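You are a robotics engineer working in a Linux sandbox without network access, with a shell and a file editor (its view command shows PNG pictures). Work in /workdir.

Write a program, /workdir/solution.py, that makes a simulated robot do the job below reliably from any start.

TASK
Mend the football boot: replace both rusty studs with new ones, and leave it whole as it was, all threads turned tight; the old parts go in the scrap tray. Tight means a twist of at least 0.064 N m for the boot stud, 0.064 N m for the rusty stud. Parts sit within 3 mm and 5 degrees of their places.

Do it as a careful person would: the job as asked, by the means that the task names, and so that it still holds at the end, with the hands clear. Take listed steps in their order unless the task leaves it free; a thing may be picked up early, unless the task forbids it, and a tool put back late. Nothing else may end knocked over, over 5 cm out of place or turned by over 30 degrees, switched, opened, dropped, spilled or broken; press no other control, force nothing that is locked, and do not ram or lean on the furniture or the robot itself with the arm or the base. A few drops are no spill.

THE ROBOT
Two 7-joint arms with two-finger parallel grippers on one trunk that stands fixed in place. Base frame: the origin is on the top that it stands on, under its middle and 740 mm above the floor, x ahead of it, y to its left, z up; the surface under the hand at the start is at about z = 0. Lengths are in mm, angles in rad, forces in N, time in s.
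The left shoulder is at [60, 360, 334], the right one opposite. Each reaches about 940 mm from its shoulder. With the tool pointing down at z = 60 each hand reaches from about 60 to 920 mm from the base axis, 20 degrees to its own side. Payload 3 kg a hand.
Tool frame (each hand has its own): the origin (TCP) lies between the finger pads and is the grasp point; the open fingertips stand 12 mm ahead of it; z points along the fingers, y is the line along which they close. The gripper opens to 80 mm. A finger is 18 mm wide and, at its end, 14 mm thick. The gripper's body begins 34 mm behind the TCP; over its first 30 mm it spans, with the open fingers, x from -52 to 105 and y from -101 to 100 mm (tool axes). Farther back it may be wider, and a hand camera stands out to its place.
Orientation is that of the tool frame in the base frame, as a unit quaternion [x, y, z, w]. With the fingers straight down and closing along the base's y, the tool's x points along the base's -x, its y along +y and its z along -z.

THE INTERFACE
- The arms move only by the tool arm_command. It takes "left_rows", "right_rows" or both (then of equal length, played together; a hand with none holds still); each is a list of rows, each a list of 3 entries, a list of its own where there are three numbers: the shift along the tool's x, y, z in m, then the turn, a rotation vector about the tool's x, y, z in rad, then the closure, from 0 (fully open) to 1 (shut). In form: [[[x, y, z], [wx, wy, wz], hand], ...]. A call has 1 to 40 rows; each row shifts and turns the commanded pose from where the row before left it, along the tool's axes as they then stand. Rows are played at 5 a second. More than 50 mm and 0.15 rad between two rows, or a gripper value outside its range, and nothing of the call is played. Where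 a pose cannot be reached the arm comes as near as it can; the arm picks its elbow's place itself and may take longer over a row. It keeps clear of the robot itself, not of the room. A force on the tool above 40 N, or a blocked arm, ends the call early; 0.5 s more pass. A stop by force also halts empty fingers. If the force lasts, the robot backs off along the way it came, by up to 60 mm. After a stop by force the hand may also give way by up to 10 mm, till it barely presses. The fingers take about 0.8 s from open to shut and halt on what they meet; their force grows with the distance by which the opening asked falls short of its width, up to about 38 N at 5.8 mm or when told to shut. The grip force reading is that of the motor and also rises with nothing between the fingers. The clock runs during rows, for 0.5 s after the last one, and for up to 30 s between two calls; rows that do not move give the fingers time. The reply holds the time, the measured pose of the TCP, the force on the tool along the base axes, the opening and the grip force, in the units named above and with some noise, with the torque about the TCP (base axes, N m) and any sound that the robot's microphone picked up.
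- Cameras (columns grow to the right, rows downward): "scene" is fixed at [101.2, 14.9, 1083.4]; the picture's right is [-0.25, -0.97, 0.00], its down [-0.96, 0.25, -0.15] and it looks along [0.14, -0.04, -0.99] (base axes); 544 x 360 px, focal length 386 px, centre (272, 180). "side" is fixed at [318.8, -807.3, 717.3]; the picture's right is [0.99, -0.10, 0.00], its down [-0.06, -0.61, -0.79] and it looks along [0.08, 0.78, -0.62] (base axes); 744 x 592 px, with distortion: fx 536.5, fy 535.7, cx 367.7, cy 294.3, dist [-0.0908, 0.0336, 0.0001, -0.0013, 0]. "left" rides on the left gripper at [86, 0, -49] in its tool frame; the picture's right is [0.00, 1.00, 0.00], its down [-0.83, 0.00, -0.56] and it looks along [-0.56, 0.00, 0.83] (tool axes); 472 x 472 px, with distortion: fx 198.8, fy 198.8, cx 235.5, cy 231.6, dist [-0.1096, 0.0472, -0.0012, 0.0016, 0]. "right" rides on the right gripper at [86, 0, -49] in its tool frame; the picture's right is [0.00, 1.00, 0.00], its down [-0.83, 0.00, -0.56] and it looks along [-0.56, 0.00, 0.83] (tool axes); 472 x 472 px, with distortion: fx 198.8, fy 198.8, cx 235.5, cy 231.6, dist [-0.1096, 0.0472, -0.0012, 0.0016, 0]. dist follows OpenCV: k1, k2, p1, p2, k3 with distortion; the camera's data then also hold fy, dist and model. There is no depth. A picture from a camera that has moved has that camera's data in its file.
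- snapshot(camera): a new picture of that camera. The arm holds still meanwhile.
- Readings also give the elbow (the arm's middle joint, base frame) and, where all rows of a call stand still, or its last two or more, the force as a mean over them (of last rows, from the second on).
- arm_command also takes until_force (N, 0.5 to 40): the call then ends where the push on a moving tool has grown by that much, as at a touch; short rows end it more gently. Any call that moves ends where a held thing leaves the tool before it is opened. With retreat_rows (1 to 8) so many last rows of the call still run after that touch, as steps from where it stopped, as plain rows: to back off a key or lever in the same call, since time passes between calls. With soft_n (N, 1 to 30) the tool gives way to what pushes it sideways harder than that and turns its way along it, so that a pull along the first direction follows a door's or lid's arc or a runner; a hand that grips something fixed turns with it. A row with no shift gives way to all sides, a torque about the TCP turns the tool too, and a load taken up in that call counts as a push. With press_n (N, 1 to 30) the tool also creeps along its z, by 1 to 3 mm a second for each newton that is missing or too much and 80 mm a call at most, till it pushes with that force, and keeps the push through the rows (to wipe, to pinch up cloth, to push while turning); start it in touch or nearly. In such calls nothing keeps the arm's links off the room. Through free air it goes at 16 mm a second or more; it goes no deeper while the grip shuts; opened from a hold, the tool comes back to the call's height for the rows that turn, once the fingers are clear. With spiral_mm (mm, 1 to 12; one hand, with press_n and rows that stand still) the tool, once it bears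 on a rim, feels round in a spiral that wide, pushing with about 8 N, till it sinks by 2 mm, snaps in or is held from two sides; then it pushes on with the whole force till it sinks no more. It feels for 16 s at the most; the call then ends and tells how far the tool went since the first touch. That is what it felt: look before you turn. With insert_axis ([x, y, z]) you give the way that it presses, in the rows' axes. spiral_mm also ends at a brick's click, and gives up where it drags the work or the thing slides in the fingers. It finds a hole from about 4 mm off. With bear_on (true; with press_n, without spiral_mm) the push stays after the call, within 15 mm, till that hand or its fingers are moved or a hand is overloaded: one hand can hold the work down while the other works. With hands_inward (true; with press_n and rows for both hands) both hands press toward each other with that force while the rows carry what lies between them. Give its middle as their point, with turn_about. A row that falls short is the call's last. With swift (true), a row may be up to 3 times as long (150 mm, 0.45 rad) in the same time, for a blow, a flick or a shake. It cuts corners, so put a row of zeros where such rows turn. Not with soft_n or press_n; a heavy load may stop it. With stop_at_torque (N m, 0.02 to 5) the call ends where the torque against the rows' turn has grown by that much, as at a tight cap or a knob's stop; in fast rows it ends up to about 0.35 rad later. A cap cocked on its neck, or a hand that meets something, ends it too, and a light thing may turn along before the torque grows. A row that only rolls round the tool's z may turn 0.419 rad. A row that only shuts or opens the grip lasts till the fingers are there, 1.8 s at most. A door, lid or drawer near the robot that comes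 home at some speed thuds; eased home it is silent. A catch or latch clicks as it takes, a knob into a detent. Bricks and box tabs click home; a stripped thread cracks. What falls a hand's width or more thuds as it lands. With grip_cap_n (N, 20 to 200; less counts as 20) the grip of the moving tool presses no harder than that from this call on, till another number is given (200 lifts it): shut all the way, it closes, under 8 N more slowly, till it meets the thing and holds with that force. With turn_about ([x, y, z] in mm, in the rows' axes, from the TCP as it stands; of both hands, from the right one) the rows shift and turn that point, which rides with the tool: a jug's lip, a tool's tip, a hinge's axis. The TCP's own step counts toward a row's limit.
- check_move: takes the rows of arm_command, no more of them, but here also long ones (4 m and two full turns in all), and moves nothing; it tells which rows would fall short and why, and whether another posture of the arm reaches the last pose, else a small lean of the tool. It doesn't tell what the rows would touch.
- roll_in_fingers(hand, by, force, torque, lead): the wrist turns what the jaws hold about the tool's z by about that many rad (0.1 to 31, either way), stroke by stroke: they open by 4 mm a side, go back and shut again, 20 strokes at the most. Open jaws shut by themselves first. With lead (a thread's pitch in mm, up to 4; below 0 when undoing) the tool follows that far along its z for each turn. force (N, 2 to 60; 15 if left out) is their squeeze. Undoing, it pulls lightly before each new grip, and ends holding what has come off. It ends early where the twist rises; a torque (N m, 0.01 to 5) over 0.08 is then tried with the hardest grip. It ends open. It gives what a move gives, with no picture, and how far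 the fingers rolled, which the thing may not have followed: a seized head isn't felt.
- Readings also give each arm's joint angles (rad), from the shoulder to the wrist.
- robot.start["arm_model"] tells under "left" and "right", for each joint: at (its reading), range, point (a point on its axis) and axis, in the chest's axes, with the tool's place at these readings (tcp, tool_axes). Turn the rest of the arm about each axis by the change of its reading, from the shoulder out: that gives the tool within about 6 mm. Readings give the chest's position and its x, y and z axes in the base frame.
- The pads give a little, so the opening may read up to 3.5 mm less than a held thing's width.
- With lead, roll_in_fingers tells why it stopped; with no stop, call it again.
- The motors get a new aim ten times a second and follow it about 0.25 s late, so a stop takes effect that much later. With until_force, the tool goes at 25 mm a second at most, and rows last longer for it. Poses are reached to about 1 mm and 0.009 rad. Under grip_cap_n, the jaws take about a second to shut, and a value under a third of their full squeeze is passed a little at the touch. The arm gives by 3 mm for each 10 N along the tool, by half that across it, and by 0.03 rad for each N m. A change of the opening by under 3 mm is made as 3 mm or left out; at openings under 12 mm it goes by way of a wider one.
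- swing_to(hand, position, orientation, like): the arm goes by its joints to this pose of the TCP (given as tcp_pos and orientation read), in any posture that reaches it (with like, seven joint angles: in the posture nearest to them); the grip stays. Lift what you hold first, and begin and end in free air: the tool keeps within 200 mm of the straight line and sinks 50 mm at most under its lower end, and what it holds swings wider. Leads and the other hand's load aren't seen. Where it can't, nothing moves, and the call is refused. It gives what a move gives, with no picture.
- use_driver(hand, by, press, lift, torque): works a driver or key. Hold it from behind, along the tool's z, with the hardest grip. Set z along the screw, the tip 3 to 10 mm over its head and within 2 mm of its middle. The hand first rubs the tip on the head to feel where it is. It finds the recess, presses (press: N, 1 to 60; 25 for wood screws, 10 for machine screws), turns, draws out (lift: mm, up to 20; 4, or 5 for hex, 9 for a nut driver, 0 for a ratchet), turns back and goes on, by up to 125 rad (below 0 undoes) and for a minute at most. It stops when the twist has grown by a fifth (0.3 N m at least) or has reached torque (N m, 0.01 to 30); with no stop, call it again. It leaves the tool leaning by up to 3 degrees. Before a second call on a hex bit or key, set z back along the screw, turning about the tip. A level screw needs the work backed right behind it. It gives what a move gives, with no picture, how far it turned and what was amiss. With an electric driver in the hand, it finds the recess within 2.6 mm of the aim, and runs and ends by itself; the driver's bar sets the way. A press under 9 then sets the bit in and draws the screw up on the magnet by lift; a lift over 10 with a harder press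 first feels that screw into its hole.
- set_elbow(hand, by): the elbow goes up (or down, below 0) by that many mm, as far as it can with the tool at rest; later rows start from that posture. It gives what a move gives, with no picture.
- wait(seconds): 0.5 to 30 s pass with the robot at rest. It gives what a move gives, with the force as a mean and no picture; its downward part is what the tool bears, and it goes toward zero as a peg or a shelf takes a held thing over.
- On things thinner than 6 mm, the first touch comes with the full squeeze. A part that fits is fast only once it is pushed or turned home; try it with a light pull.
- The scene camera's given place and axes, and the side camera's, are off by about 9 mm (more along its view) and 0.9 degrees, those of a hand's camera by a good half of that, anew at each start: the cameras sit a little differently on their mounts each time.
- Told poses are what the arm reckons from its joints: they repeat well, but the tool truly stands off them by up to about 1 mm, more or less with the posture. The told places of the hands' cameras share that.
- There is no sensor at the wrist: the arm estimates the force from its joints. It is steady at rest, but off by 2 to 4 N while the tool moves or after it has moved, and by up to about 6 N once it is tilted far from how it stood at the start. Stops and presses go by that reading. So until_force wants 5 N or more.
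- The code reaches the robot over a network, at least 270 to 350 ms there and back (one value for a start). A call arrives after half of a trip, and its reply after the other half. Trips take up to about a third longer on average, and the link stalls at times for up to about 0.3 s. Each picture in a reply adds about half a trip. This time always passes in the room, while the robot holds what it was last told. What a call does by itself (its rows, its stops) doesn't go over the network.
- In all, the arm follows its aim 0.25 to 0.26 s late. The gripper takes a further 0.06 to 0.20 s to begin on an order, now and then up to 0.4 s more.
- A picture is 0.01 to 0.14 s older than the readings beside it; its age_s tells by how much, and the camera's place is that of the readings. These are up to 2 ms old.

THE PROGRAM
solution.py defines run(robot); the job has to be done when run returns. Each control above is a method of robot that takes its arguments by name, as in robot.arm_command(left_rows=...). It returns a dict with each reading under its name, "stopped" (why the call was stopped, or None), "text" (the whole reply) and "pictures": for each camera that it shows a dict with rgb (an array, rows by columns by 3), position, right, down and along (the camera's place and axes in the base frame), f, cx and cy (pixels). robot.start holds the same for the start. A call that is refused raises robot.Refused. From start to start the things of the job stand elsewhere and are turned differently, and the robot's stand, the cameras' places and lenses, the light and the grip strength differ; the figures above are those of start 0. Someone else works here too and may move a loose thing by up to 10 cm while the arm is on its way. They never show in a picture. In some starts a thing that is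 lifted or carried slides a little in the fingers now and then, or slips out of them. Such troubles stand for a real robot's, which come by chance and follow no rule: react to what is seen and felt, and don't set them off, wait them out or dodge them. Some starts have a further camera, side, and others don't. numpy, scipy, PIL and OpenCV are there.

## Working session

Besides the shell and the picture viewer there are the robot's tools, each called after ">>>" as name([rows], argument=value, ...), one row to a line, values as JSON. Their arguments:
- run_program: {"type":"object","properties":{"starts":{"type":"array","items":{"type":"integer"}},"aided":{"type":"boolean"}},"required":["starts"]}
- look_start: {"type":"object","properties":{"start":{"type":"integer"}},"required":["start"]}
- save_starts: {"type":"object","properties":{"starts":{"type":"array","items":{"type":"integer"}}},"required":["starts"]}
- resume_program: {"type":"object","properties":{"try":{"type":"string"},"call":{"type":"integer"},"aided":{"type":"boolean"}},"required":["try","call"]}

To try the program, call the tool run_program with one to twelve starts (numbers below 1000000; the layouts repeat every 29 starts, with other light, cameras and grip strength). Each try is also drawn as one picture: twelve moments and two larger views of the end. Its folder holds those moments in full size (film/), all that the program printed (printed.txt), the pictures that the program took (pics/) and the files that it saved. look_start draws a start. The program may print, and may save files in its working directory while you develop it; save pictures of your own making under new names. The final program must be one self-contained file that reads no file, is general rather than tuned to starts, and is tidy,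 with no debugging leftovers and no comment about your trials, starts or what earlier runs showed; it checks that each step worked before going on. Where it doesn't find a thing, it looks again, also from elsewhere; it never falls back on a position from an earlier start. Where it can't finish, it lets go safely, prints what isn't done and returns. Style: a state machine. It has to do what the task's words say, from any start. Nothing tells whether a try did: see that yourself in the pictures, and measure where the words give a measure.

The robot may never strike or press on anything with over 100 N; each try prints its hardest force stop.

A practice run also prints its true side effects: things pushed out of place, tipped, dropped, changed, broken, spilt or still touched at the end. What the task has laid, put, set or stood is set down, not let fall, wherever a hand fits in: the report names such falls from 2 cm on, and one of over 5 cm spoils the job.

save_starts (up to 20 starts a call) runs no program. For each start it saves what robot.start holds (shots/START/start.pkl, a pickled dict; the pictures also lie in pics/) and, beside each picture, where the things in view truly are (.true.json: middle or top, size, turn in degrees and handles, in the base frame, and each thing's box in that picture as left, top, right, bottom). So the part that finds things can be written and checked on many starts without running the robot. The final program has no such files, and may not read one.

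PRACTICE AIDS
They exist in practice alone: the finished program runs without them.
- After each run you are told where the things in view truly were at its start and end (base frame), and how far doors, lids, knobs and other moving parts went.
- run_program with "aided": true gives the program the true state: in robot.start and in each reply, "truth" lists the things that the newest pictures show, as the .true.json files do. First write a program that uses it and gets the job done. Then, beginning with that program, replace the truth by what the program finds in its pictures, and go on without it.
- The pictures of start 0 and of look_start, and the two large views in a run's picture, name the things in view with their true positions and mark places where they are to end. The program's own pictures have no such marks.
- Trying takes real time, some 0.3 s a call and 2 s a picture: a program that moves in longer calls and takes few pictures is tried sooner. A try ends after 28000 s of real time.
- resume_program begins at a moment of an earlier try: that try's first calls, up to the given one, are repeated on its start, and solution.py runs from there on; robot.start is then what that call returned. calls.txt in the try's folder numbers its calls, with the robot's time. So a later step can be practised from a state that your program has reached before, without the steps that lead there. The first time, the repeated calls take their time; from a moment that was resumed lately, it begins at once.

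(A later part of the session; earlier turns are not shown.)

```bash
cd /workdir && cat src/c_plan.py src/d_things.py
```

```text
# ---------------------------------------------------------------- planning

FREE_AIR = 20.0
STEP = 12.0
STEPS = STEP * unit([d for d in grid((-1, 0, 1), (-1, 0, 1), (0, 1, 2)) if d.any() and tuple(d) != (0, 0, 2)])


@dataclass
class Goal:
    """A tool pose to work at. The tool leaves it straight along one of the ways out, and goes on slowly
    for the standoff at least. Sweep is how far the work there rolls the hand."""
    pos: np.ndarray
    rot: np.ndarray
    cost: float = 0.0
    opening: float = 30.0
    ways_out: tuple = (UP,)
    standoff: float = 48.0
    sweep: float = 0.0
    note: object = None


@dataclass
class Approach:
    """A path of tool poses from free air to a goal, and the posture in which to begin it."""
    room: Room
    goal: Goal
    path: list
    q: np.ndarray
    cost: float


def shortage(room, wanted):
    """A cost that grows as the room shrinks, and is infinite where there is none."""
    return np.where(room < 0, np.inf, 3 * np.clip(1 - room / wanted, 0, None) ** 2)


def strain(room, q):
    return shortage(room.arm_room(q), 35) + 1.3 * shortage(joint_room(q) - 0.05, 0.3)


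def escape(room, goal, q, breadth=6):
    """Steps from the goal into free air by the roomiest way; None if there is none."""
    ways = [(0.0, 0.0, [(goal.pos, goal.rot)], q, way_out) for way_out in goal.ways_out]
    for count in range(28):
        options = []
        for spent, worst, path, q, last in ways:
            pos, rot = path[-1]
            gone = norm(pos - goal.pos)
            if gone > goal.standoff - 1 and room.air(q[None], goal.opening)[0] > FREE_AIR + max(22 - count, 3):
                return Approach(room, goal, path[::-1], q, worst + 0.02 * count)
            moves = [(STEP * last, rot, 0.0)]
            if count > 1:
                moves += [(STEP * last, turn(axis, angle) @ rot, 0.12) for axis in range(3) for angle in (-0.07, 0.07)]
                moves += [(step, rot, 0.2 * (1 - step @ last / STEP)) for step in STEPS]
            options += [(spent + effort + 0.5 * (1 - step[2] / STEP), worst, path, q, step, pos + step, turned)
                        for step, turned, effort in moves if norm(pos + step - goal.pos) > gone + 3]
        if not options:
            break
        spent, worst, paths, qs, steps, places, rots = zip(*options)
        qs, miss = follow(room.hand, np.array(qs), np.array(places), np.array(rots))
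        cost = shortage(room.tool_room(np.array(places), np.array(rots), goal.opening), 20) + strain(room, qs)
        cost[miss > 1] = np.inf
        ways = []
        for i in np.argsort(cost + spent):
            if np.isfinite(cost[i]) and len(ways) < breadth and all(np.abs(qs[i] - way[3]).max() > 0.02 for way in ways):
                ways.append((spent[i] + cost[i], max(worst[i], cost[i]), paths[i] + [(places[i], rots[i])], qs[i],
                             unit(steps[i])))
    return None


def over_sweep(cost_at, sweep):
    """The worst cost while the hand rolls to both sides. It can make do with the inner half of the sweep."""
    shares = np.linspace(-1, 1, 9) if sweep else [0.0]
    return np.max([np.minimum(cost_at(share * sweep), np.inf if abs(share) <= 0.5 else 4.5) for share in shares], 0)


def footholds(room, goals, q_now, count):
    """The most promising goals that this arm can stand at, as (least cost, own cost, goal, posture)."""
    tight = over_sweep(lambda roll: shortage(room.goal_room(goals, roll), 20), goals[0].sweep)
    found = []
    for i in np.argsort(tight + [goal.cost for goal in goals])[:600]:
        if len(found) >= count or not np.isfinite(tight[i]):
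            break
        q = postures(room.hand, goals[i].pos, goals[i].rot)
        q = q[joint_room(q) > 0.06]
        if len(q):
            own = goals[i].cost + 0.25 * np.abs(q[:, 2]) + 0.4 * q[:, 4] ** 2 + 0.1 * np.abs(q - q_now).max(-1)
            least = own + tight[i] + over_sweep(lambda roll: strain(room, q + roll * np.eye(7)[6]), goals[i].sweep)
            best = least.argmin()
            if np.isfinite(least[best]):
                found.append((least[best], own[best], goals[i], q[best]))
    return found


def approaches(rooms, goals, q_now, count=3):
    """The best few ways to any of the goals; rooms holds (room, extra cost), q_now each hand's posture."""
    holds = [(least + extra, own + extra, room, goal, q) for room, extra in rooms
             for least, own, goal, q in footholds(room, goals, q_now[room.hand], 40)]
    found = []
    for tried, (least, own, room, goal, q) in enumerate(sorted(holds, key=lambda hold: hold[0])):
        if tried > 40 or len(found) >= count and (least > found[0].cost - 0.3 or tried > 12):
            break
        approach = escape(room, goal, q)
        if approach and route(room, q_now[room.hand], approach.q, goal.opening):
            approach.cost = max(least, approach.cost + own)
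            found = sorted(found + [approach], key=lambda a: a.cost)
    return found


def rests(hand, prisms):
    """The resting postures that have room, or else the one that has most."""
    air = Room(hand, prisms, PARKED[0]).air(PARKED, 30.0)
    return PARKED[air >= min(air.max(), FREE_AIR + 10)]


def ways_to(goals, prisms, hands, q_now):
    """Approaches in the order in which to try them; hands tells what using each hand costs extra.
    The idle arm rests in whichever posture leaves most room."""
    if not goals:
        return []
    rooms = [[Room(hand, prisms, q) for q in rests(other_hand(hand), prisms)] for hand in hands]
    found = approaches([(each[0], hands[each[0].hand]) for each in rooms], goals, q_now)
    if not found or found[0].cost > 4:
        found += approaches([(room, hands[room.hand] + 0.3) for each in rooms for room in each[1:]], goals, q_now)
    return sorted(found, key=lambda approach: approach.cost)


def route(room, q_from, q_to, opening):
    """Postures to pass through, joined by straight lines of the joints in free air; None if there are none."""
    def line(a, b):
        return np.linspace(a, b, int(np.abs(b - a).max() / 0.06) + 3)

    def advance(a, b):
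        """How far the line from a to b runs in free air."""
        q = line(a, b)
        free = room.air(q, opening) >= np.minimum(FREE_AIR, leeway + 30 * np.abs(q - q_from).max(-1))
        return b if free.all() else q[max(free.argmin() - 2, 0)]

    def grow(tree, aim):
        path = min(tree, key=lambda path: norm(path[-1] - aim))
        end = advance(path[-1], aim)
        if norm(end - path[-1]) > 0.05:
            tree.append(path + [end])
        return path + [end]

    def detour():
        """Grows trees of paths from both ends, toward random postures and toward each other, till they meet."""
        random, trees = np.random.default_rng(0), ([[q_from]], [[q_to]])
        for count in range(200):
            shares = random.dirichlet((0.5, 0.5, 0.4), 7)
            aim = (shares * np.array([q_from, q_to, PARKED[0]]).T).sum(-1) + random.normal(0, 0.1 + count / 400, 7)
            path = grow(trees[count % 2], aim.clip(JOINT_LOW + 0.12, JOINT_HIGH - 0.12))
            other = grow(trees[1 - count % 2], path[-1])
            if other[-1] is path[-1]:
                return (path + other[-2::-1])[::1 - count % 2 * 2]
        return None

    def shortened(path):
        for far in range(len(path) - 1, 0, -1):
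            if far == 1 or advance(path[0], path[far]) is path[far]:
                return [path[far]] + shortened(path[far:])
        return []

    def split(a, b):
        """Pieces so short that the tool stays near the straight line in each."""
        pos = tool_pose(room.hand, line(a, b))[0]
        bulge = norm(pos - np.linspace(pos[0], pos[-1], len(pos))).max()
        if bulge < 90 and pos[:, 2].min() > min(pos[0, 2], pos[-1, 2]) - 25:
            return [b]
        return split(a, (a + b) / 2) + split((a + b) / 2, b)

    leeway = room.air(q_from[None], opening)[0] - 3
    vias = [q_to] if advance(q_from, q_to) is q_to else shortened(detour() or [])
    return [q for a, b in zip([q_from] + vias, vias) for q in split(a, b)] or None
# ---------------------------------------------------------------- the things of the job

# A stud's frame: the origin is in the middle of the face that bears on the boot, z points to its tip,
# and x to a corner of its hexagon.
THREAD, HEX, HEAD = 6.0, 8.0, 19.0
MIDDLE = (HEAD - THREAD) / 2
FLATS, CORNERS, THREAD_RADIUS, CONE_RADII = 16.0, 18.5, 2.5, (7.6, 4.0)

# The boot's frame: the origin is on the bench under its middle, x points to the heel.
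SOLE_Z, SEAT_Z, PLATE_Z = 136.0, 143.2, 12.0
SEATS = np.array([(-74, -30), (-74, 30), (-18, -30), (-18, 31), (108, -20), (108, 20)], float)
BLOCK_SIZE, BLOCK_Z = 95.0, 16.0
TRAY_SIZE, TRAY_FLOOR_Z, TRAY_RIM_Z = (124.0, 94.0), 4.0, 28.0
LEAFLET_WIDTH, LEAFLET_DEPTH, LEAFLET_Z = 420.0, 193.0, 265.0


@dataclass
class Place:
    """Where a thing stands on the bench, and how it is turned."""
    pos: np.ndarray
    yaw: float

    @property
    def axes(self):
        return turn(2, self.yaw)

    def point(self, x, y, z=0.0):
        return self.pos + self.axes @ np.array([x, y, z], float)

    def prism(self, xs, ys, zs, radius=0.0):
        return prism(xs, ys, zs, radius, self.pos, self.axes)


@dataclass(eq=False)
class Stud:
    pos: np.ndarray
    rot: np.ndarray
    rusty: bool = False

    @property
    def axis(self):
        return self.rot[:, 2]

    @property
    def middle(self):
        return self.pos + self.axis * MIDDLE

    def points(self):
        return self.pos + np.vstack(STUD_PARTS) @ self.rot.T

    def seen_from(self, pos, rot):
        return Stud((self.pos - pos) @ rot, rot.T @ self.rot, self.rusty)

    def prism(self):
        return prism((-9.3, 9.3), (-9.3, 9.3), (-THREAD, HEAD), 9.3, self.pos, self.rot)


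@dataclass(eq=False)
class Seat:
    """A threaded hole of the sole. Its stud is "good", "rusty", "standing" loose in it, or "missing"."""
    pos: np.ndarray
    stud: str
    turned: float = 0.0
    felt: list = field(default_factory=list)       # where the fingers have found its axis

    def prism(self):
        return post(self.pos, CORNERS / 2, SEAT_Z + {"missing": 0, "standing": THREAD + HEAD}.get(self.stud, HEAD + 1))


def boot_prisms(boot):
    """Sole, toe cap, instep, heel, strap, and the stand's post and plate."""
    return [boot.prism((-138, 25), (-42, 42), (104, SOLE_Z + 1), 42),
            boot.prism((-120, 35), (-50, 50), (104, SOLE_Z + 1), 50),
            boot.prism((-125, 25), (-45, 45), (86, 105), 45),
            boot.prism((-80, 25), (-40, 40), (70, 87), 38),
            boot.prism((-30, 139), (-40, 40), (42, SOLE_Z + 1), 39),
            boot.prism((26, 54), (-48, 48), (0, SOLE_Z + 3)),
            boot.prism((50, 115), (-25, 25), (0, 60), 20),
            boot.prism((-56, 136), (-57, 57), (0, PLATE_Z))]


def block_prisms(block):
    half = BLOCK_SIZE / 2
    return [block.prism((-half, half), (-half, half), (0, BLOCK_Z))]


def tray_floor(tray):
    a, b = np.array(TRAY_SIZE) / 2
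    return tray.prism((-a, a), (-b, b), (-TRAY_FLOOR_Z, TRAY_FLOOR_Z))


def tray_prisms(tray):
    a, b = np.array(TRAY_SIZE) / 2 + 4
    return [tray.prism(xs, ys, (0, TRAY_RIM_Z)) for s in (-1, 1) for xs, ys in (
        (sorted((s * a, s * (a - 9))), (-b, b)), ((-a, a), sorted((s * b, s * (b - 9)))))]


def leaflet_prisms(leaflet):
    """The leaflet's place is the middle of its lower edge; it leans back along x."""
    half = LEAFLET_WIDTH / 2 + 15
    slope = leaflet.axes @ turn(1, -np.arctan2(LEAFLET_Z, LEAFLET_DEPTH))
    return [prism((-5, np.hypot(LEAFLET_Z, LEAFLET_DEPTH) + 5), (-half, half), (-200, 12), 0, leaflet.pos, slope)]


def wall_prisms(back, front, right, left):
    """The arms stay over the bench, since a wall may stand at any of its edges but the one behind the robot."""
    wide, high = (-2000, 2000), (0, 2000)
    return [prism((front, 2000), wide, high), prism((-2000, min(back, -330)), wide, high),
            prism(wide, (left, 2000), high), prism(wide, (-2000, right), high)]


# ---------------------------------------------------------------- grasps and views

CAMERA_AT = np.array([86.0, 0.0, -49.0])
TIP_AHEAD, FINGER_HALF, FLOOR_GAP = 12.0, 9.0, 1.3
FULL_OPENING, FITTING_TILT = 80.0, 12.0
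YAWS = np.radians(np.arange(0, 360, 15))


def ways_out(rot):
    """Upward directions in which a thing slides out from between the fingers."""
    level = unit(np.cross(rot[:, 1], UP))
    return tuple(np.cos(a) * UP + np.sin(a) * level for a in np.radians((0, 30, -30, 60, -60)))


def low_grasp(point, rot, along):
    """The TCP's place at which the pads take a point at their given x, the fingers reaching just under it."""
    height = TIP_AHEAD * -rot[2, 2] + FINGER_HALF * abs(rot[2, 0]) - (FLATS / 2 - FLOOR_GAP)
    return point - along * rot[:, 0] + (height + along * rot[2, 0]) / rot[2, 2] * rot[:, 2]


def fitting_grasps(stud):
    """The grasp of a lying stud by its hexagon that leaves the thread free and has the camera over its tip."""
    rot = tool_axes(bearing(stud.axis), -FITTING_TILT)
    return [Goal(low_grasp(stud.pos, rot, 0.8 - FINGER_HALF), rot, ways_out=ways_out(rot))]


def fetching_grasps(stud, room):
    """Any grasps by which a loose stud can be taken elsewhere. Across its hexagon is best; where room is
    short the hand stands off to a side, and a finger sweeps the stud to the middle."""
    def grasp(yaw, tilt, aside, along):
        rot = tool_axes(yaw, tilt)
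        endwise = abs(rot[:, 1] @ stud.axis)
        pos = low_grasp(stud.pos + 5.5 * stud.axis, rot, along - np.clip(FINGER_HALF * rot[2, 0], -4.2, 4.2))
        cost = (1.5 * endwise + 3 * endwise * np.sqrt(max(1 - endwise ** 2, 0))
                + abs(tilt) / 40 + abs(aside) / 12 + abs(along) / 4)
        return Goal(pos + aside * rot[:, 1], rot, cost, 28 + 8 * endwise + 1.7 * abs(aside), ways_out(rot))

    random = np.random.default_rng(0)
    low, high = (-np.pi, -48, -25, -2), (np.pi, 60, 25, 2)
    samples, found = random.uniform(low, high, (1200, 4)), []
    samples[::2, 2] = 0
    for _ in range(4):
        goals = [grasp(*sample) for sample in samples]
        gaps = room.goal_room(goals)
        found += [goal for goal, gap in zip(goals, gaps) if gap > 0]
        if len(found) > 250:
            break
        best = samples[np.argsort(-gaps)[:150]]
        samples = (best.repeat(6, 0) + random.normal(0, (0.1, 4, 4, 0.7), (900, 4))).clip(low, high)
    return found


def top_grasps(seat, height):
    """Grasps of the stud in a seat from above, with room to turn it."""
    return [Goal(seat + height * UP, tool_axes(yaw), opening=26.0, sweep=1.1) for yaw in YAWS]


def standing_poses(held, seat):
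    """Poses that stand a stud, given in the tool frame, on its thread over a seat."""
    goals = []
    for yaw in YAWS:
        rot = Rotation.align_vectors([UP], [held.axis])[0].as_matrix()
        rot = turn(2, yaw) @ rot
        goals.append(Goal(seat + THREAD * UP - rot @ held.pos, rot, opening=27.0, standoff=36.0))
    return goals


def tray_poses(held, tray, taken):
    """Poses that set a stud, held from above, down in the tray, away from those that lie there."""
    goals = []
    for x, y, yaw, tilt in product((-28, 0, 28), (-12, 0, 12), YAWS[::2], (0, 20, -20)):
        rot, spot = tool_axes(yaw, tilt), tray.point(x, y, TRAY_FLOOR_Z)
        lowest = max(-(held.points() @ rot[2]).min(), TIP_AHEAD + 3)
        crowded = sum(np.clip(50 - norm(spot - other), 0, None) / 8 for other in taken) + (x == 0)
        goals.append(Goal(spot + lowest * UP, rot, abs(tilt) / 20 + abs(y) / 30 + crowded, 26.0))
    return goals


def overlooks(x, y, z):
    """Poses with the hand camera at this place, looking straight down."""
    rots = [(tool_axes(yaw, 34), abs(yaw - np.pi) / 2) for yaw in YAWS[6:19:2]]
    return [Goal(np.array([x, y, z]) - rot @ CAMERA_AT, rot, cost, FULL_OPENING, standoff=0) for rot, cost in rots]


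def looks_at(target, prisms, distances):
    """Poses from which the hand camera has a clear view of the target, a little beyond the fingers."""
    goals = []
    slants = (0, 15, 30, 45, -15, -45)
    for (rank, distance), yaw, slant, tilt in product(enumerate(distances), YAWS[::2], slants, (30, 10, -5)):
        sight = turn(2, yaw) @ turn(1, np.radians(slant)) @ UP
        ray = target + np.arange(25, distance, 12)[:, None] * sight
        if all(p.distance(ray).min() > 8 for p in prisms):
            rot = tool_axes(yaw, tilt - slant)
            cost = 0.7 * rank + abs(slant) / 25 + (30 - tilt) / 50
            goals.append(Goal(target + distance * sight - rot @ CAMERA_AT, rot, cost, standoff=0))
    return goals
```

```bash
cd /workdir && cat src/e_body.py src/f_view.py src/g_find.py
```

```text
# ---------------------------------------------------------------- moving

BRISK, CAREFUL, GENTLE, TOUCHING = 12.0, 4.0, 2.0, 1.0     # mm in a row
EMPTY = 9.0                                                # fingers that shut farther hold no stud


class Body:
    """The two arms: their latest readings, and the ways to move them."""

    def __init__(self, robot):
        self.robot, self.readings = robot, robot.start
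        self.opening = {hand: self.width(hand) for hand in HANDS}
        self.way_back = {hand: [] for hand in HANDS}           # the poses of the last approach, from its goal on
        self.rolled = dict.fromkeys(HANDS, 0.0)                # how far the hand has rolled since then

    def order(self, control, **arguments):
        self.readings = getattr(self.robot, control)(**arguments)
        for hand in HANDS:
            if self.opening[hand] == 0 and self.width(hand) < EMPTY:
                self.opening[hand] = 20.0
                raise Trouble(f"the {hand} hand has lost its stud")
        return self.readings["stopped"]

    def pose(self, hand):
        return (np.array(self.readings[hand + "_tcp_pos"], float),
                Rotation.from_quat(self.readings[hand + "_orientation"]).as_matrix())

    def q(self, hand):
        return np.array(self.readings[hand + "_joint angles"], float)

    def width(self, hand):
        return self.readings[hand + "_width"]

    def rows(self, hand, steps):
        closure = float(np.clip(1 - self.opening[hand] / FULL_OPENING, 0, 1))
        return [[(np.array(shift) / 1000).tolist(), np.array(twist, float).tolist(), closure] for shift, twist in steps]

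    def play(self, hand, steps, **options):
        """Plays (shift, turn) steps with the present opening; tells why they were stopped, if they were."""
        for first in range(0, len(steps), 40):
            stopped = self.order("arm_command", **{hand + "_rows": self.rows(hand, steps[first:first + 40])}, **options)
            if stopped:
                return stopped
        return None

    def grip(self, hand, opening, **options):
        self.opening[hand] = opening
        self.play(hand, [STILL], **options)
        return self.width(hand)

    def roll(self, hand, **options):
        """Turns the stud between the fingers; tells why that stopped, if it did."""
        wrist = self.q(hand)[6]
        stopped = self.order("roll_in_fingers", hand=hand, force=15, **options)
        self.rolled[hand] += MIRROR[hand][1] * (self.q(hand)[6] - wrist)
        self.opening[hand] = max(self.width(hand), 1.0)
        return stopped

    def steps(self, hand, poses, pace):
        """Steps through the poses on straight lines."""
        pos, rot = self.pose(hand)
        steps = []
        for to_pos, to_rot in poses:
            twist = Rotation.from_matrix(rot.T @ to_rot).as_rotvec()
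            count = int(max(norm(to_pos - pos), 120 * norm(twist)) / pace) + 1
            for i in range(count):
                axes = rot @ Rotation.from_rotvec(twist * i / count).as_matrix()
                steps.append(((to_pos - pos) @ axes / count, twist / count))
            pos, rot = to_pos, to_rot
        return steps

    def glide(self, hand, poses, pace, **options):
        return self.play(hand, self.steps(hand, poses, pace), **options)

    def reaches(self, hand, poses):
        rows = self.rows(hand, self.steps(hand, poses, 40))
        return "fall short" not in self.robot.check_move(**{hand + "_rows": rows})["text"]

    def ahead(self, hand, poses):
        """Those poses of a path that the tool has not passed yet; the last one at least."""
        here = self.pose(hand)[0]
        nearest = int(np.argmin([norm(pos - here) for pos, _ in poses]))
        if nearest + 1 < len(poses):
            last, following = poses[nearest][0], poses[nearest + 1][0]
            nearest += int(norm(following - here) < norm(following - last) + 2)
        return poses[nearest:]

    def feel_along(self, hand, poses, pace=CAREFUL, force=10, within=2.5):
        """Goes through the poses unless something is in the way; tells whether it got to the end.
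        A stop counts as a touch once it comes again at the same place."""
        end, last_stop = poses[-1][0], None
        for _ in range(6):
            stopped = self.glide(hand, poses, pace, until_force=force)
            here = self.pose(hand)[0]
            if norm(here - end) < (0.8 if stopped else 1.6) or last_stop is not None and norm(here - last_stop) < 2:
                break
            last_stop, poses = here, self.ahead(hand, poses)
        return norm(self.pose(hand)[0] - end) < within

    def move_to(self, hand, pos, pace=GENTLE, force=8):
        return self.feel_along(hand, [(pos, self.pose(hand)[1])], pace, force)

    def swing(self, room, q, opening):
        """Takes the arm to a posture through free air; tells whether it got there. A refused swing is halved,
        and where the arm takes another posture than the one asked for, the rest of the way is planned anew."""
        hand, vias = room.hand, []
        if np.abs(q - self.q(hand)).max() < 0.02:
            return True
        for _ in range(16):
            vias = vias or route(room, self.q(hand), q, opening)
            if not vias:
                break
            pos, rot = tool_pose(hand, vias[0])
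            try:
                if self.order("swing_to", hand=hand, position=pos.tolist(), like=vias[0].tolist(),
                              orientation=Rotation.from_matrix(rot).as_quat().tolist()):
                    break
            except self.robot.Refused:
                if np.abs(vias[0] - self.q(hand)).max() < 0.3:
                    break
                vias.insert(0, (vias[0] + self.q(hand)) / 2)
                continue
            if len(vias) == 1:
                return norm(link_balls(hand, q) - link_balls(hand, self.q(hand)))[OUTER].max() < 80
            vias = vias[1:] if np.abs(vias[0] - self.q(hand)).max() < 0.3 else []
        return False

    def rise(self, hand):
        """Draws the hand straight up from a seat and takes back its roll; tells whether it came free."""
        if not self.move_to(hand, np.append(self.pose(hand)[0][:2], self.way_back[hand][2][0][2]), GENTLE, 12):
            return False
        count = int(abs(self.rolled[hand]) / 0.15) + 1
        self.play(hand, [((0, 0, 0), (0, 0, -self.rolled[hand] / count))] * count)
        self.rolled[hand] = 0.0
        return True

    def back_out(self, hand):
        """Leaves the way it came, or a little beside that way where the arm is stuck on it."""
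        path = self.way_back[hand]
        if self.rolled[hand] and not self.rise(hand):
            raise Trouble(f"the {hand} hand does not come off the seat")
        asides = [0 * UP] + [size * heading(angle) for size in (3, 6) for angle in YAWS[::4]]
        while path and norm(self.pose(hand)[0] - path[-1][0]) > STEP - 3:
            if not asides:
                raise Trouble(f"the {hand} hand is caught on something")
            aside, (here, axes) = asides.pop(0), self.pose(hand)
            rest = [(pos + aside, rot) for pos, rot in self.ahead(hand, path)]
            if not aside.any():
                self.feel_along(hand, rest, force=15)
            elif self.reaches(hand, [(here + aside, axes)] + rest):
                self.feel_along(hand, [(here + aside, axes)] + rest, force=15)
        self.way_back[hand] = []

    def amend(self, hand, shift):
        """Moves the last steps of the present approach, and gives them."""
        path = self.way_back[hand]
        path[:3] = [(pos + shift, rot) for pos, rot in path[:3]]
        return path[2::-1]

    def plan(self, goals, prisms, hands=HANDS):
        hands = hands if isinstance(hands, dict) else dict.fromkeys(hands, 0.0)
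        return ways_to(goals, prisms, hands, {hand: self.q(hand) for hand in HANDS})

    def withdraw(self):
        for hand in HANDS:
            self.back_out(hand)

    def park(self, hand, prisms, q):
        self.swing(Room(hand, prisms, self.q(other_hand(hand))), q, self.width(hand))

    def go_near(self, approaches, short=0):
        """Follows the first of the approaches that works, but for its last few steps."""
        self.withdraw()
        for approach in approaches:
            hand, prisms, opening = approach.room.hand, approach.room.prisms, approach.goal.opening
            self.park(other_hand(hand), prisms, approach.room.other_q)
            if self.opening[hand] > 0 and abs(self.opening[hand] - opening) > 1:
                self.grip(hand, opening)
            if not self.swing(Room(hand, prisms, self.q(other_hand(hand))), approach.q, opening):
                continue
            if len(approach.path) > 1 and not self.reaches(hand, approach.path[1:]):
                continue
            path = approach.path[:max(len(approach.path) - short, 1)]
            self.way_back[hand] = approach.path[::-1]
            if len(path) == 1 or self.feel_along(hand, path[1:], within=6):
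                return hand, approach.goal
            self.back_out(hand)
        raise NoWay("there is no way to get there")
# ---------------------------------------------------------------- pictures

def blurred(image, sigma):
    return cv2.GaussianBlur(image.astype(np.float32), (0, 0), sigma)


def best_of(score, start, spans, rounds=4, count=600):
    """Climbs to a peak of the score, which takes many rows of parameters at once."""
    random = np.random.default_rng(0)
    best, spans = np.array(start, float), np.array(spans, float)
    for _ in range(rounds):
        trials = np.vstack([best, best + random.uniform(-1, 1, (count, len(best))) * spans])
        scores = score(trials)
        best, spans = trials[scores.argmax()], spans / 2
    return best, scores.max()


def bench_colour(colour):
    """The commonest strong yellow: the measure against which all colours are taken."""
    yellow = colour[(np.abs(colour[..., 0] - 0.2) < 0.25) & (colour[..., 1] < -0.4) & (colour[..., 2] > 4.1)]
    middle = np.array([0.2, -0.8, 4.9], np.float32)
    for tolerance in (0.6, 0.2):
        alike = yellow[norm(yellow[:, :2] - middle[:2]) < tolerance]
        if len(alike) > 300:
            middle = np.median(alike, 0)
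    return middle


# Colours as they differ from the bench's: lowest and highest redness, blueness and lightness.
COLOURS = {"bench": ((-0.2, 0.16), (-0.6, 0.17), (-1.5, 2)),
           "pale": ((-0.4, 0.03), (0.3, 2), (-0.7, 2)),
           "steel": ((-0.5, 0.06), (0.3, 2), (-1.0, 2)),
           "dark": ((-0.6, 0.2), (0.25, 2), (-4, -0.8)),
           "brown": ((0.1, 0.62), (-0.3, 0.4), (-1.5, 0.25)),
           "red": ((0.45, 3), (0.25, 2), (-2, 1)),
           "wood": ((-0.02, 0.22), (0.15, 0.45), (-0.25, 0.6))}


class View:
    """A hand camera's picture, with the pose and the opening of the hand and both arms' joint angles."""

    def __init__(self, picture, hand, pose, width, q):
        self.picture, self.hand, self.pose, self.width, self.q = picture, hand, pose, width, q
        self.remount(np.zeros(4))
        rgb = picture["rgb"].astype(np.float32)
        logs = np.log(blurred(rgb, 0.7) + 6)
        colour = np.dstack([logs[..., 0] - logs[..., 1], logs[..., 2] - logs[..., 1],
                            blurred(np.log(rgb.mean(2) + 12), 0.6)])
        self.colour = colour - bench_colour(colour)
        self.red, self.blue, self.light = cv2.split(self.colour)

    def likeness(self, colour):
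        """For each pixel, from 0 to 1, how well it has one of the COLOURS."""
        low, high = np.array(COLOURS[colour], np.float32).T
        return np.clip(0.5 + np.minimum(self.colour - low, high - self.colour) / [0.12, 0.16, 0.3], 0, 1).min(-1)

    def unhidden(self):
        """1 for the pixels that the hand itself does not cover, else 0."""
        pos, rot = self.pose
        finger = np.vstack([grid((-11, 11), (-2, 15), (14,)), grid((-15, 15), (2, 33), (-40,))]) + [0, self.width / 2, 0]
        mask = np.ones(self.light.shape, np.float32)
        for part in (finger, finger * [1, -1, 1]):
            cv2.fillConvexPoly(mask, cv2.convexHull(self.project(pos + part @ rot.T).astype(np.int32)), 0)
        mask[int(self.project(pos + rot @ [30, 0, -33])[1]):] = 0
        return mask

    def remount(self, mount):
        """Takes the camera to sit off its told place by a shift along its own axes and a roll."""
        axes = np.column_stack([self.picture[name] for name in ("right", "down", "along")])
        self.pos, self.axes = self.picture["position"] + axes @ mount[:3], axes @ turn(2, mount[3])

    def pixels(self, seen):
        """Columns and rows of points given in the camera's axes; they lie outside the picture if not in view."""
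        k1, k2, p1, p2, k3 = self.picture.get("dist", np.zeros(5))
        depth = np.maximum(seen[..., 2], 1e-3)
        x, y = np.clip(seen[..., 0] / depth, -2, 2), np.clip(seen[..., 1] / depth, -2, 2)
        r2 = x * x + y * y
        gain = 1 + r2 * (k1 + r2 * (k2 + r2 * k3))
        x, y = x * gain + 2 * p1 * x * y + p2 * (r2 + 2 * x * x), y * gain + 2 * p2 * x * y + p1 * (r2 + 2 * y * y)
        f = self.picture["f"]
        return np.stack([x * f + self.picture["cx"], y * self.picture.get("fy", f) + self.picture["cy"]], -1)

    def project(self, points):
        return self.pixels((points - self.pos) @ self.axes)

    @staticmethod
    def sample(image, pixels):
        flat = pixels.reshape(-1, 2).astype(np.float32)
        rows = np.resize(flat, (len(flat) // 1024 + 1, 1024, 2))
        values = cv2.remap(image, rows, None, cv2.INTER_LINEAR, borderMode=cv2.BORDER_CONSTANT, borderValue=0)
        return values.reshape(-1, *image.shape[2:])[:len(flat)].reshape(pixels.shape[:-1] + image.shape[2:])


def pad_edges(width, reach):
    """Pairs of points just on and just off the black finger pads, in the tool frame."""
    near, far, front, back, thick = 8.1, -9.9, 10.8, -4.1, 9.2
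    edges = ([(near, y, front, 0.5, 0, 0.8) for y in np.linspace(2.5, 7.5, 7)]
             + [(far, y, back, -0.5, 0, -0.8) for y in np.linspace(2.5, 7, 7)]
             + [(near, thick, z, 0, 1, 0) for z in np.linspace(-2, 8, 7)]
             + [(x, thick - 0.9, back, 0, 1, 0) for x in (-7, -4, -1, 2)])
    edges = np.array(edges, float) + [0, width / 2, 0, 0, 0, 0]
    edges = np.vstack([edges, edges * [1, -1, 1, 1, -1, 1]])
    return np.array([edges[:, :3] - reach * edges[:, 3:], edges[:, :3] + reach * edges[:, 3:]])


def find_mount(views):
    """How a hand's camera really sits, told by where its pictures show the finger pads."""
    def contrast(mounts, reach):
        total = 0
        for view in views:
            view.remount(np.zeros(4))
            pos, rot = view.pose
            seen = (pos + pad_edges(view.width, reach).reshape(-1, 3) @ rot.T - view.pos) @ view.axes
            seen = (seen - mounts[:, None, :3]) @ turn(2, mounts[:, 3])
            on, off = np.split(view.sample(view.light, view.pixels(seen)), 2, 1)
            total = total + np.sqrt(np.clip(off - on, 0, 1.5) + 0.05).mean(1) - 0.3 * (on.mean(1) + 1)
        return total / len(views)

    shifts = grid(np.arange(-14, 15), np.arange(-14, 15), np.arange(-20, 21, 2), (0,))
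    mount = shifts[contrast(shifts, 1.5).argmax()]
    return best_of(lambda mounts: contrast(mounts, 0.6), mount, (1.2, 1.2, 2.5, 0.025), rounds=5)


# ---------------------------------------------------------------- finding the large things

MAP_CORNER, MAP_SIZE, MAP_CELL = np.array([-330.0, -960.0]), (380, 640), 3.0


def map_points(z):
    cells = np.moveaxis(np.indices(MAP_SIZE), 0, -1) * MAP_CELL + MAP_CORNER
    return np.dstack([cells, np.full(MAP_SIZE, float(z))])


def top_map(views, colour, z):
    """How much the pictures show a colour at height z, from -1 to 1; 0 where none of them looks."""
    total, weight = 0.0, 0.02
    for view in views:
        points = map_points(z)
        pixels = view.project(points)
        trust = view.sample(view.unhidden(), pixels) * np.clip(300 / norm(points - view.pos), 0, 1) ** 3
        total, weight = total + trust * (2 * view.sample(view.likeness(colour), pixels) - 1), weight + trust
    return (total / weight).astype(np.float32)


def locate(views, signs, yaws):
    """The place that agrees best with the signs of a thing, and how well, from -1 to 1.
    A sign is (colour, height, weight, points that have this colour, or lack it if the weight is below 0)."""
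    sharp = {(colour, z): None for colour, z, _, _ in signs}
    sharp = {key: top_map(views, *key) for key in sharp}
    soft = {key: blurred(image, 1.5) for key, image in sharp.items()}

    def agreement(places, maps):
        cells, spin = (places[:, :2] - MAP_CORNER) / MAP_CELL @ [1j, 1], np.exp(-1j * places[:, 2])
        total = 0
        for colour, z, weight, points in signs:
            at = (cells[:, None] + spin[:, None] * (points @ [1j, 1] / MAP_CELL)).astype(np.complex64)
            total = total + weight * View.sample(maps[colour, z], at[..., None].view(np.float32)).mean(1)
        return total / sum(abs(sign[2]) for sign in signs)

    spots = grid(np.arange(-100, 700, 12), np.arange(-700, 700, 12))
    tries = [np.column_stack([spots, np.full(len(spots), yaw)]) for yaw in yaws]
    tries = sorted(((places[scores.argmax()], scores.max()) for places in tries for scores in [agreement(places, soft)]),
                   key=lambda pair: -pair[1])
    best, score = max((best_of(lambda places: agreement(places, sharp), start, (12, 12, 0.15), 5, 300)
                       for start, _ in tries[:3]), key=lambda pair: pair[1])
    return Place(np.array([best[0], best[1], 0.0]), best[2]), score


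def rectangle(length, width, step=12.0):
    """Points along the outline of a rectangle."""
    xs, ys = (np.linspace(-side / 2, side / 2, int(side / step) + 2) for side in (length, width))
    return np.vstack([grid(xs, ys[[0, -1]]), grid(xs[[0, -1]], ys[1:-1])])


def sole_outline(grown):
    xs, halves = np.array([(-136, 0), (-130, 17), (-120, 30), (-100, 41), (-80, 46.5), (-50, 48.5), (-20, 45.5), (10, 42),
                           (55, 38.3), (80, 38), (100, 36), (120, 27), (133, 14), (138, 0)]).T
    points = np.vstack([np.column_stack([xs, halves]), np.column_stack([xs, -halves])[-2:0:-1]])
    along = unit(np.roll(points, -1, 0) - np.roll(points, 1, 0))
    return points + grown * along[:, ::-1] * [-1, 1]


def find_boot(views):
    across = np.arange(-30, 31, 12)
    signs = [("pale", SOLE_Z, 1.0, sole_outline(-4)), ("pale", SOLE_Z, -1.0, sole_outline(4)),
             ("brown", SOLE_Z + 2, 0.7, grid((32, 46), across)), ("pale", SOLE_Z, 0.4, grid((23, 55), across))]
    return locate(views, signs, np.radians(np.arange(0, 360, 7.5)))


def find_tray(views):
    length, width = TRAY_SIZE
    signs = [("red", TRAY_RIM_Z, 1.0, rectangle(length - 8, width - 8)),
             ("red", TRAY_RIM_Z, -0.6, rectangle(length + 14, width + 14))]
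    return locate(views, signs, np.radians(np.arange(0, 180, 10)))


def find_block(views):
    signs = [("wood", BLOCK_Z, 1.0, rectangle(BLOCK_SIZE - 10, BLOCK_SIZE - 10)),
             ("bench", BLOCK_Z, 0.6, rectangle(BLOCK_SIZE + 20, BLOCK_SIZE + 20))]
    return locate(views, signs, np.radians(np.arange(0, 90, 15)))


def find_leaflet(views):
    half = LEAFLET_WIDTH / 2
    across = np.linspace(12 - half, half - 12, 16)
    signs = [("bench", 0, 1.0, grid((-9,), across)), ("pale", 0, 1.0, grid((9,), across))]
    for z in (30, 90):
        back = (z * LEAFLET_DEPTH / LEAFLET_Z,)
        signs += [("pale", z, 0.4, grid(back, (8 - half, half - 8))), ("bench", z, 0.4, grid(back, (-8 - half, half + 8)))]
    return locate(views, signs, np.radians(np.arange(0, 360, 4)))


def find_bench(views):
    """The back, front, right and left edges of the bench, as far as it is seen."""
    bare = np.max([top_map([view], "bench", 0) for view in views], 0) > 0.2
    pieces, _ = ndimage.label(ndimage.binary_opening(bare, iterations=3))
    seen = map_points(0)[pieces == np.bincount(pieces[pieces > 0]).argmax()]
    return seen[:, 0].min(), seen[:, 0].max(), seen[:, 1].min(), seen[:, 1].max()
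```

```bash
cd /workdir && cat src/h_studs.py; sed -n 1,200p src/i_job.py
```

```text
# ---------------------------------------------------------------- finding studs

def rings(corners, *radii_and_heights):
    angles = (np.arange(corners) + 0.5) * 2 * np.pi / corners
    return np.array([radius * heading(a) + z * UP for radius, z in radii_and_heights for a in angles])


# Points whose hulls are a stud's hexagon, cone and thread, as they look.
STUD_PARTS = [rings(6, (9.2, 0), (9.2, 9)), rings(12, (7.4, 9), (6.3, 14.5), (4, HEAD)),
              rings(8, (THREAD_RADIUS, -THREAD), (THREAD_RADIUS, 0))]


def lying(middle, angle):
    rot = np.column_stack([heading(angle + np.pi / 2), UP, heading(angle)])
    return Stud(middle - rot[:, 2] * MIDDLE, rot)


def on_tip(middle, angle):
    return Stud(middle + UP * MIDDLE, tool_axes(angle))


def upright(middle, angle):
    return Stud(middle - UP * MIDDLE, turn(2, angle))


def in_sight(view, point, prisms, margin):
    """Whether the line of sight to a point passes all prisms and both arms."""
    sight = view.pos - point
    ray = point + np.arange(14, norm(sight) - 60, 8)[:, None] * unit(sight)
    arms = [norm(ray[:, None] - link_balls(hand, view.q[hand])) - LINK_BALLS[:, 4] for hand in HANDS]
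    return (view.sample(view.unhidden(), view.project(point[None]))[0] > 0.9
            and all(gap.min(initial=np.inf) > margin for gap in arms + [p.distance(ray) for p in prisms + ROBOT_FIXED]))


def rust_on(views, seat):
    """How much rust the pictures show over a seat, from 0 to 1."""
    points = seat + rings(6, (3, 6), (3, 12))
    seen = [view.sample(view.unhidden(), view.project(points)) for view in views]
    like = [view.sample(view.likeness("brown"), view.project(points)) for view in views]
    return np.sum(np.multiply(seen, like)) / (np.sum(seen) + 1e-6)


def rust_in(view, tray):
    """The places of the rusty studs in the tray. A speck of twice a stud's size counts for two."""
    xs, ys = (np.arange(4 - side / 2, side / 2 - 4) for side in TRAY_SIZE)
    points = (tray.pos + grid(xs, ys, (TRAY_FLOOR_Z + 10,)) @ tray.axes.T).reshape(len(xs), len(ys), 3)
    rust = view.sample(view.likeness("brown") * view.unhidden(), view.project(points)) > 0.5
    pieces, count = ndimage.label(ndimage.binary_opening(rust, iterations=3))
    pieces = [points[pieces == number + 1] * [1, 1, 0] for number in range(count)]
    return [piece.mean(0) for piece in pieces for least in (90, 360) if len(piece) > least]


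def specks(view, rusty, floor_at):
    """The middles of the specks of rust or of steel in a picture that are as large as a stud."""
    points = map_points(FLATS / 2)
    image = view.sample(view.likeness("brown" if rusty else "steel"), view.project(points))
    pieces, _ = ndimage.label(ndimage.binary_opening(image > 0.5, np.ones((3, 3))))
    for number, box in enumerate(ndimage.find_objects(pieces), 1):
        piece = points[box][pieces[box] == number]
        if max(pieces[box].shape) * MAP_CELL < 55 and 130 < len(piece) * MAP_CELL ** 2 < 1000:
            middle = piece.mean(0)
            yield middle + (view.pos - middle) * floor_at(middle) / (view.pos - middle)[2]


def stud_spots(views, rusty, prisms, floor_at):
    """Where loose studs seem to be; those on which the pictures agree best come first."""
    def shows(view, point):
        return norm(view.pos - point) < 650 and in_sight(view, point, prisms, 2)

    found = [(view, middle) for view in views for middle in specks(view, rusty, floor_at) if shows(view, middle)]
    found.sort(key=lambda pair: norm(pair[0].pos - pair[1]))
    spots = []
    for _, middle in found:
        if all(norm(middle - spot) > 18 for _, spot in spots):
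            agreeing = sum(norm(other - middle) < 18 for _, other in found)
            spots.append((agreeing / (0.5 + sum(shows(view, middle) for view in views)), middle))
    return [spot for _, spot in sorted(spots, key=lambda pair: -pair[0])]


class Patch:
    """A picture's part round a point, as if looked at straight, and how far it stands out from the ground there."""
    SIZE, CELL = 200, 0.25

    def __init__(self, view, middle, colour=None):
        sight = unit(middle - view.pos)
        right = unit(np.cross(view.axes[:, 1], sight))
        self.eye, self.axes = view.pos, np.column_stack([right, np.cross(sight, right), sight])
        self.focal = norm(middle - view.pos) / self.CELL
        cells = np.moveaxis(np.indices((self.SIZE, self.SIZE))[::-1], 0, -1) - self.SIZE / 2
        pixels = view.project(middle + self.CELL * cells @ self.axes[:, :2].T)
        self.colour, self.seen = view.sample(view.colour, pixels), view.sample(view.unhidden(), pixels) > 0.9
        if colour:
            self.odd = view.sample(view.likeness(colour), pixels)
        else:
            apart = self.colour - (np.median(self.colour[self.seen], 0) if self.seen.any() else 0)
            apart = np.maximum(norm(apart[..., :2]) / 0.24, apart[..., 2] / 0.5)
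            self.odd = np.minimum(np.clip(apart - 0.5, 0, 1), 1 - view.sample(view.likeness("bench"), pixels) ** 2)

    def outline(self, stud):
        mask = np.zeros(self.odd.shape, np.uint8)
        for part in STUD_PARTS:
            seen = (stud.pos + part @ stud.rot.T - self.eye) @ self.axes
            pixels = seen[:, :2] / seen[:, 2:] * self.focal + self.SIZE / 2
            cv2.fillConvexPoly(mask, cv2.convexHull((pixels * 8).astype(np.int32)), 1, shift=3)
        return mask

    def match(self, stud):
        """From 0 to 1: how well the stud's outline parts what stands out from what does not."""
        inside = self.outline(stud)
        rim = cv2.dilate(inside, np.ones((25, 25), np.uint8)) - inside
        return cv2.mean(self.odd, inside * self.seen)[0] - cv2.mean(self.odd, rim * self.seen)[0]

    def fit(self, stance, middle, angles):
        """The stud of this stance that matches best, moved on the level from the given middle, and its match."""
        def placed(x):
            return stance(middle + [x[0], x[1], 0], x[2] / 10)

        def climb(start, tolerance):
            simplex = np.vstack([start, start + 12 * tolerance * np.eye(3)])
            return optimize.minimize(lambda x: -self.match(placed(x)), start, method="Nelder-Mead",
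                                     options=dict(initial_simplex=simplex, xatol=tolerance, fatol=1))

        rough = min((climb(np.array([0, 0, 10 * angle]), 0.3) for angle in angles), key=lambda result: result.fun)
        best = climb(rough.x, 0.06)
        stud = placed(best.x)
        stud.rusty = bool(cv2.mean(self.colour, self.outline(stud))[0] > 0.12)
        return stud, -best.fun


def fit_loose(view, middle, floor):
    """The loose stud near a point, and how well it matches the picture."""
    patch = Patch(view, middle)
    return max(patch.fit(lying, np.array([*middle[:2], floor + FLATS / 2]), YAWS[::3]),
               patch.fit(on_tip, np.array([*middle[:2], floor + HEAD - MIDDLE]), (0, 0.5)), key=lambda fit: fit[1])


def slide_in_fingers(view, held):
    """How far a stud that is held from the side has slid, in the tool frame, and how clearly the picture tells.
    Its flat tip is brighter than the cone below it."""
    pos, rot = view.pose
    ways = np.array([unit(np.cross(held.axis, [0, 1, 0])), [0, 1, 0]])
    angles = np.radians(np.arange(45, 316, 15))
    ring = np.column_stack([np.cos(angles), np.sin(angles)]) @ ways
    slides = grid(np.arange(-12, 12.1, 0.25), np.arange(-2, 2.1, 0.25)) @ ways
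    tips = held.pos + HEAD * held.axis + slides[:, None]
    middle, inner, outer = (view.sample(view.light, view.project(pos + (tips + radius * ring) @ rot.T))
                            for radius in (1.5, 3.4, 5.0))
    scores = np.tanh(2.5 * (inner - outer)).mean(1) - 2.5 * np.hstack([middle, inner]).std(1)
    return slides[scores.argmax()], scores.max()


# ---------------------------------------------------------------- the job

MOST_STEPS, MOST_TROUBLES, MOST_SEARCHES = 150, 20, 6
RUSTY_COUNT = 2
GOOD_MATCH = 0.6
PITCH, TIGHT = 0.8, 0.17                    # mm in a turn, N m
FULL_TURNS = 28.0                           # rad that a stud turns at least before it is home
GRIP_HEIGHT, TRAVEL = 14.5, 4.3             # the TCP over the seat of a tight stud; how much higher a loose one stands
OVERLOOKS = [((340, 260, 420), (170, 100, 420), (450, 60, 420)),
             ((280, 440, 420), (130, 190, 400), (320, 10, 440), (520, 330, 440))]
UNEXPLORED = [prism((170, 2000), (-2000, 2000), (0, LEAFLET_Z))] + wall_prisms(-330, 760, -700, 700)


class Job:
    """The state machine. Each state is a method that does a step, checks it and returns the next state."""

    def __init__(self, robot):
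        self.robot, self.body, self.mounts = robot, Body(robot), {}
        self.boot = self.tray = self.block = None
        self.fixed, self.seats = [], []
        self.loose, self.searches = [], 0                     # the studs seen from close by
        self.spots = {True: [], False: []}                    # where rusty and new ones seem to be, seen from afar
        self.doubted = False                                  # whether the last pick was put off for another look
        self.scrap, self.written_off = [], 0                  # rusty studs in the tray, and not to be found
        self.hand = self.held = None                          # the held stud is given in the tool frame
        self.seat = self.door = None                          # the seat worked on, and the one to hand on from

    # ------------------------------------------------------------ what is where

    def prisms(self, *without):
        if not self.boot:
            return UNEXPLORED
        return self.fixed + tray_prisms(self.tray) + [
            thing.prism() for thing in self.seats + self.loose if thing not in without]

    def seats_with(self, stud):
        return [seat for seat in self.seats if seat.stud == stud]

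    def astray(self):
        """How many rusty studs are neither on the boot nor in the tray."""
        return max(RUSTY_COUNT - len(self.seats_with("rusty")) - len(self.scrap) - self.written_off, 0)

    def in_tray(self, point):
        return tray_floor(self.tray).distance(point * [1, 1, 0]) < 0

    def floor_at(self, point):
        """The height of what a loose thing at this place lies on."""
        low = np.array([point[0], point[1], 1.0])
        bases = [(boot_prisms(self.boot)[-1], PLATE_Z), (tray_floor(self.tray), TRAY_FLOOR_Z)]
        bases += [(block_prisms(self.block)[0], BLOCK_Z)] if self.block else []
        return max([top for base, top in bases if base.distance(low) < 0], default=0.0)

    def look(self, hand):
        picture = self.robot.snapshot(camera=hand)["pictures"][hand]
        view = View(picture, hand, self.body.pose(hand), self.body.width(hand), {h: self.body.q(h) for h in HANDS})
        view.remount(self.mounts.get(hand, np.zeros(4)))
        return view

    def go_near(self, goals, without=(), hands=HANDS, short=0):
        self.body.withdraw()
        return self.body.go_near(self.body.plan(goals, self.prisms(*without), hands), short)

    def look_at(self, target, distances, hands=HANDS):
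        hand, _ = self.go_near(looks_at(target, self.prisms() + ROBOT_FIXED, distances), hands=hands)
        return self.look(hand)

    def look_round(self, places):
        """Pictures from high over the bench, each hand taking its own side."""
        views = []
        for hand, place in product(HANDS, places):
            try:
                self.go_near(overlooks(*place * MIRROR[other_hand(hand)]), hands=[hand])
            except NoWay:
                continue
            views.append(self.look(hand))
        return views

    def look_into_tray(self, hands=HANDS):
        """Finds the tray again, and the rusty studs in it."""
        for distances in ((240, 300, 360), (420, 360), (200, 260)):
            view = self.look_at(self.tray.pos + TRAY_RIM_Z * UP, distances, hands)
            tray, score = find_tray([view])
            if score > 0.35:
                moved, self.tray = norm(tray.pos - self.tray.pos) > 25, tray
                if score > 0.45 and not moved:
                    self.scrap = rust_in(view, tray)
                    return
        raise Trouble("the scrap tray is not to be seen")

    def note_spots(self, views):
        hiding = [p for p in self.prisms(*self.loose) if p.centre[2] > BLOCK_Z / 2]
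        self.spots = {rusty: [spot for spot in stud_spots(views, rusty, hiding, self.floor_at)
                              if not (rusty and self.in_tray(spot))] for rusty in self.spots}

    def move_seat(self, seat, place):
        """Takes a better measure of a seat's place, which tells of its neighbours' places as well."""
        shift = (place - seat.pos) * [1, 1, 0]
        for other in [other for other in self.seats if norm(other.pos - seat.pos) < 100]:
            other.pos = other.pos + shift

    # ------------------------------------------------------------ the states

    def survey(self):
        """Finds the boot, the tray and all that is in the way."""
        views = []
        for places in OVERLOOKS:
            views += self.look_round(places)
            for hand in HANDS:
                own = [view for view in views if view.hand == hand]
                if own:
                    self.mounts[hand], _ = find_mount(own[:3])
            for view in views:
                view.remount(self.mounts[view.hand])
            (boot, boot_score), (tray, tray_score) = find_boot(views), find_tray(views)
            places = [boot.point(x, y, SEAT_Z) for x, y in SEATS]
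            rust = [rust_on(views, place) for place in places]
            least = sorted(rust)[-RUSTY_COUNT]
            if boot_score > 0.35 and tray_score > 0.35 and least > 0.4:
                break
        else:
            raise Trouble("the boot with its rusty studs and the scrap tray are not to be seen")
        (block, block_score), (leaflet, leaflet_score) = find_block(views), find_leaflet(views)
        self.boot, self.tray, self.block = boot, tray, block if block_score > 0.5 else None
        self.fixed = (boot_prisms(boot) + wall_prisms(*find_bench(views)) + (block_prisms(block) if self.block else [])
                      + (leaflet_prisms(leaflet) if leaflet_score > 0.5 else []))
        self.seats = [Seat(place, "rusty" if share >= least else "good") for place, share in zip(places, rust)]
        self.note_spots(views)
        return self.choose

    def choose(self):
        """Old studs out first, then new ones in. A new stud is stood in the seat that is easiest to get at,
        and handed on from there as long as another seat is empty."""
        missing, standing = self.seats_with("missing"), self.seats_with("standing")
        if self.astray():
            return self.pick
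        if self.seats_with("rusty"):
            self.seat = self.seats_with("rusty")[0]
            return self.unscrew
        if standing:
            self.seat = standing[0]
            return self.unscrew if missing and self.seat is self.door else self.tighten
        return self.pick if missing else self.check

    def unscrew(self):
        """Takes the stud out of a seat, with the hand that can best carry it on."""
        seat, body = self.seat, self.body
        rusty = seat.stud == "rusty"
        held = Stud(np.array([0, 0, 12.0]), tool_axes(0), rusty)
        target = (self.seats_with("missing") + [seat])[0]
        goals = tray_poses(held, self.tray, self.scrap) if rusty else top_grasps(target.pos, 20)
        onward = {hand: min([12.0] + [way.cost for way in body.plan(goals, self.prisms(target), [hand])])
                  for hand in HANDS}
        height, was = GRIP_HEIGHT + (0 if rusty else 1.5), seat.pos
        hand, goal = self.go_near(top_grasps(seat.pos, height), [seat], onward, short=2)
        if rusty and not self.centre_on(hand, seat):
            seat.stud = "missing"
            return self.search
        self.close_in(hand, seat.pos - was)
        for _ in range(6):
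            if "come off" in self.turn_stud(hand, seat, by=-25, lead=-PITCH / 2):
                body.grip(hand, 0)
                if body.rise(hand):
                    break
                body.grip(hand, goal.opening)
            body.move_to(hand, seat.pos + (height + 0.5) * UP)
        else:
            raise Trouble("the stud does not come off")
        self.hand, self.held, seat.stud = hand, held, "missing"
        body.back_out(hand)
        return self.discard if rusty else self.insert

    def centre_on(self, hand, seat):
        """Measures a seat's place by its rusty stud; tells whether that is there. A hand camera judges best
        across the fingers, so it looks from two sides."""
        pos, rot = self.body.pose(hand)
        middle, views = seat.pos + MIDDLE * UP, []
        for roll in (-0.8, 0.8):
            self.body.glide(hand, [(pos, rot @ turn(2, roll))], BRISK)
            views.append(self.look(hand))
        self.body.glide(hand, [(pos, rot)], BRISK)
        fits = [Patch(view, middle, "brown").fit(upright, middle, (0, 0.5)) for view in views]
        if min(match for _, match in fits) < GOOD_MATCH:
            if rust_on(views, seat.pos) > 0.3:
                raise Trouble("the rusty stud is not to be made out")
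            return False
        across = np.array([unit(np.cross(stud.middle - view.pos, UP)) for (stud, _), view in zip(fits, views)])
        offsets = [line @ (stud.pos - seat.pos) for line, (stud, _) in zip(across, fits)]
        self.move_seat(seat, seat.pos + np.append(np.linalg.solve(across[:, :2], offsets), 0))
        return True

    def close_in(self, hand, shift):
        """Goes the last steps of an approach, which put the open fingers round a stud."""
        if not self.body.feel_along(hand, self.body.amend(hand, shift), GENTLE, 8):
            raise Trouble("the fingers do not get round the stud")

    def turn_stud(self, hand, seat, **options):
        """Rolls the stud in a seat. In a long roll the hand settles on the seat's axis."""
        stopped = self.body.roll(hand, **options) or ""
```

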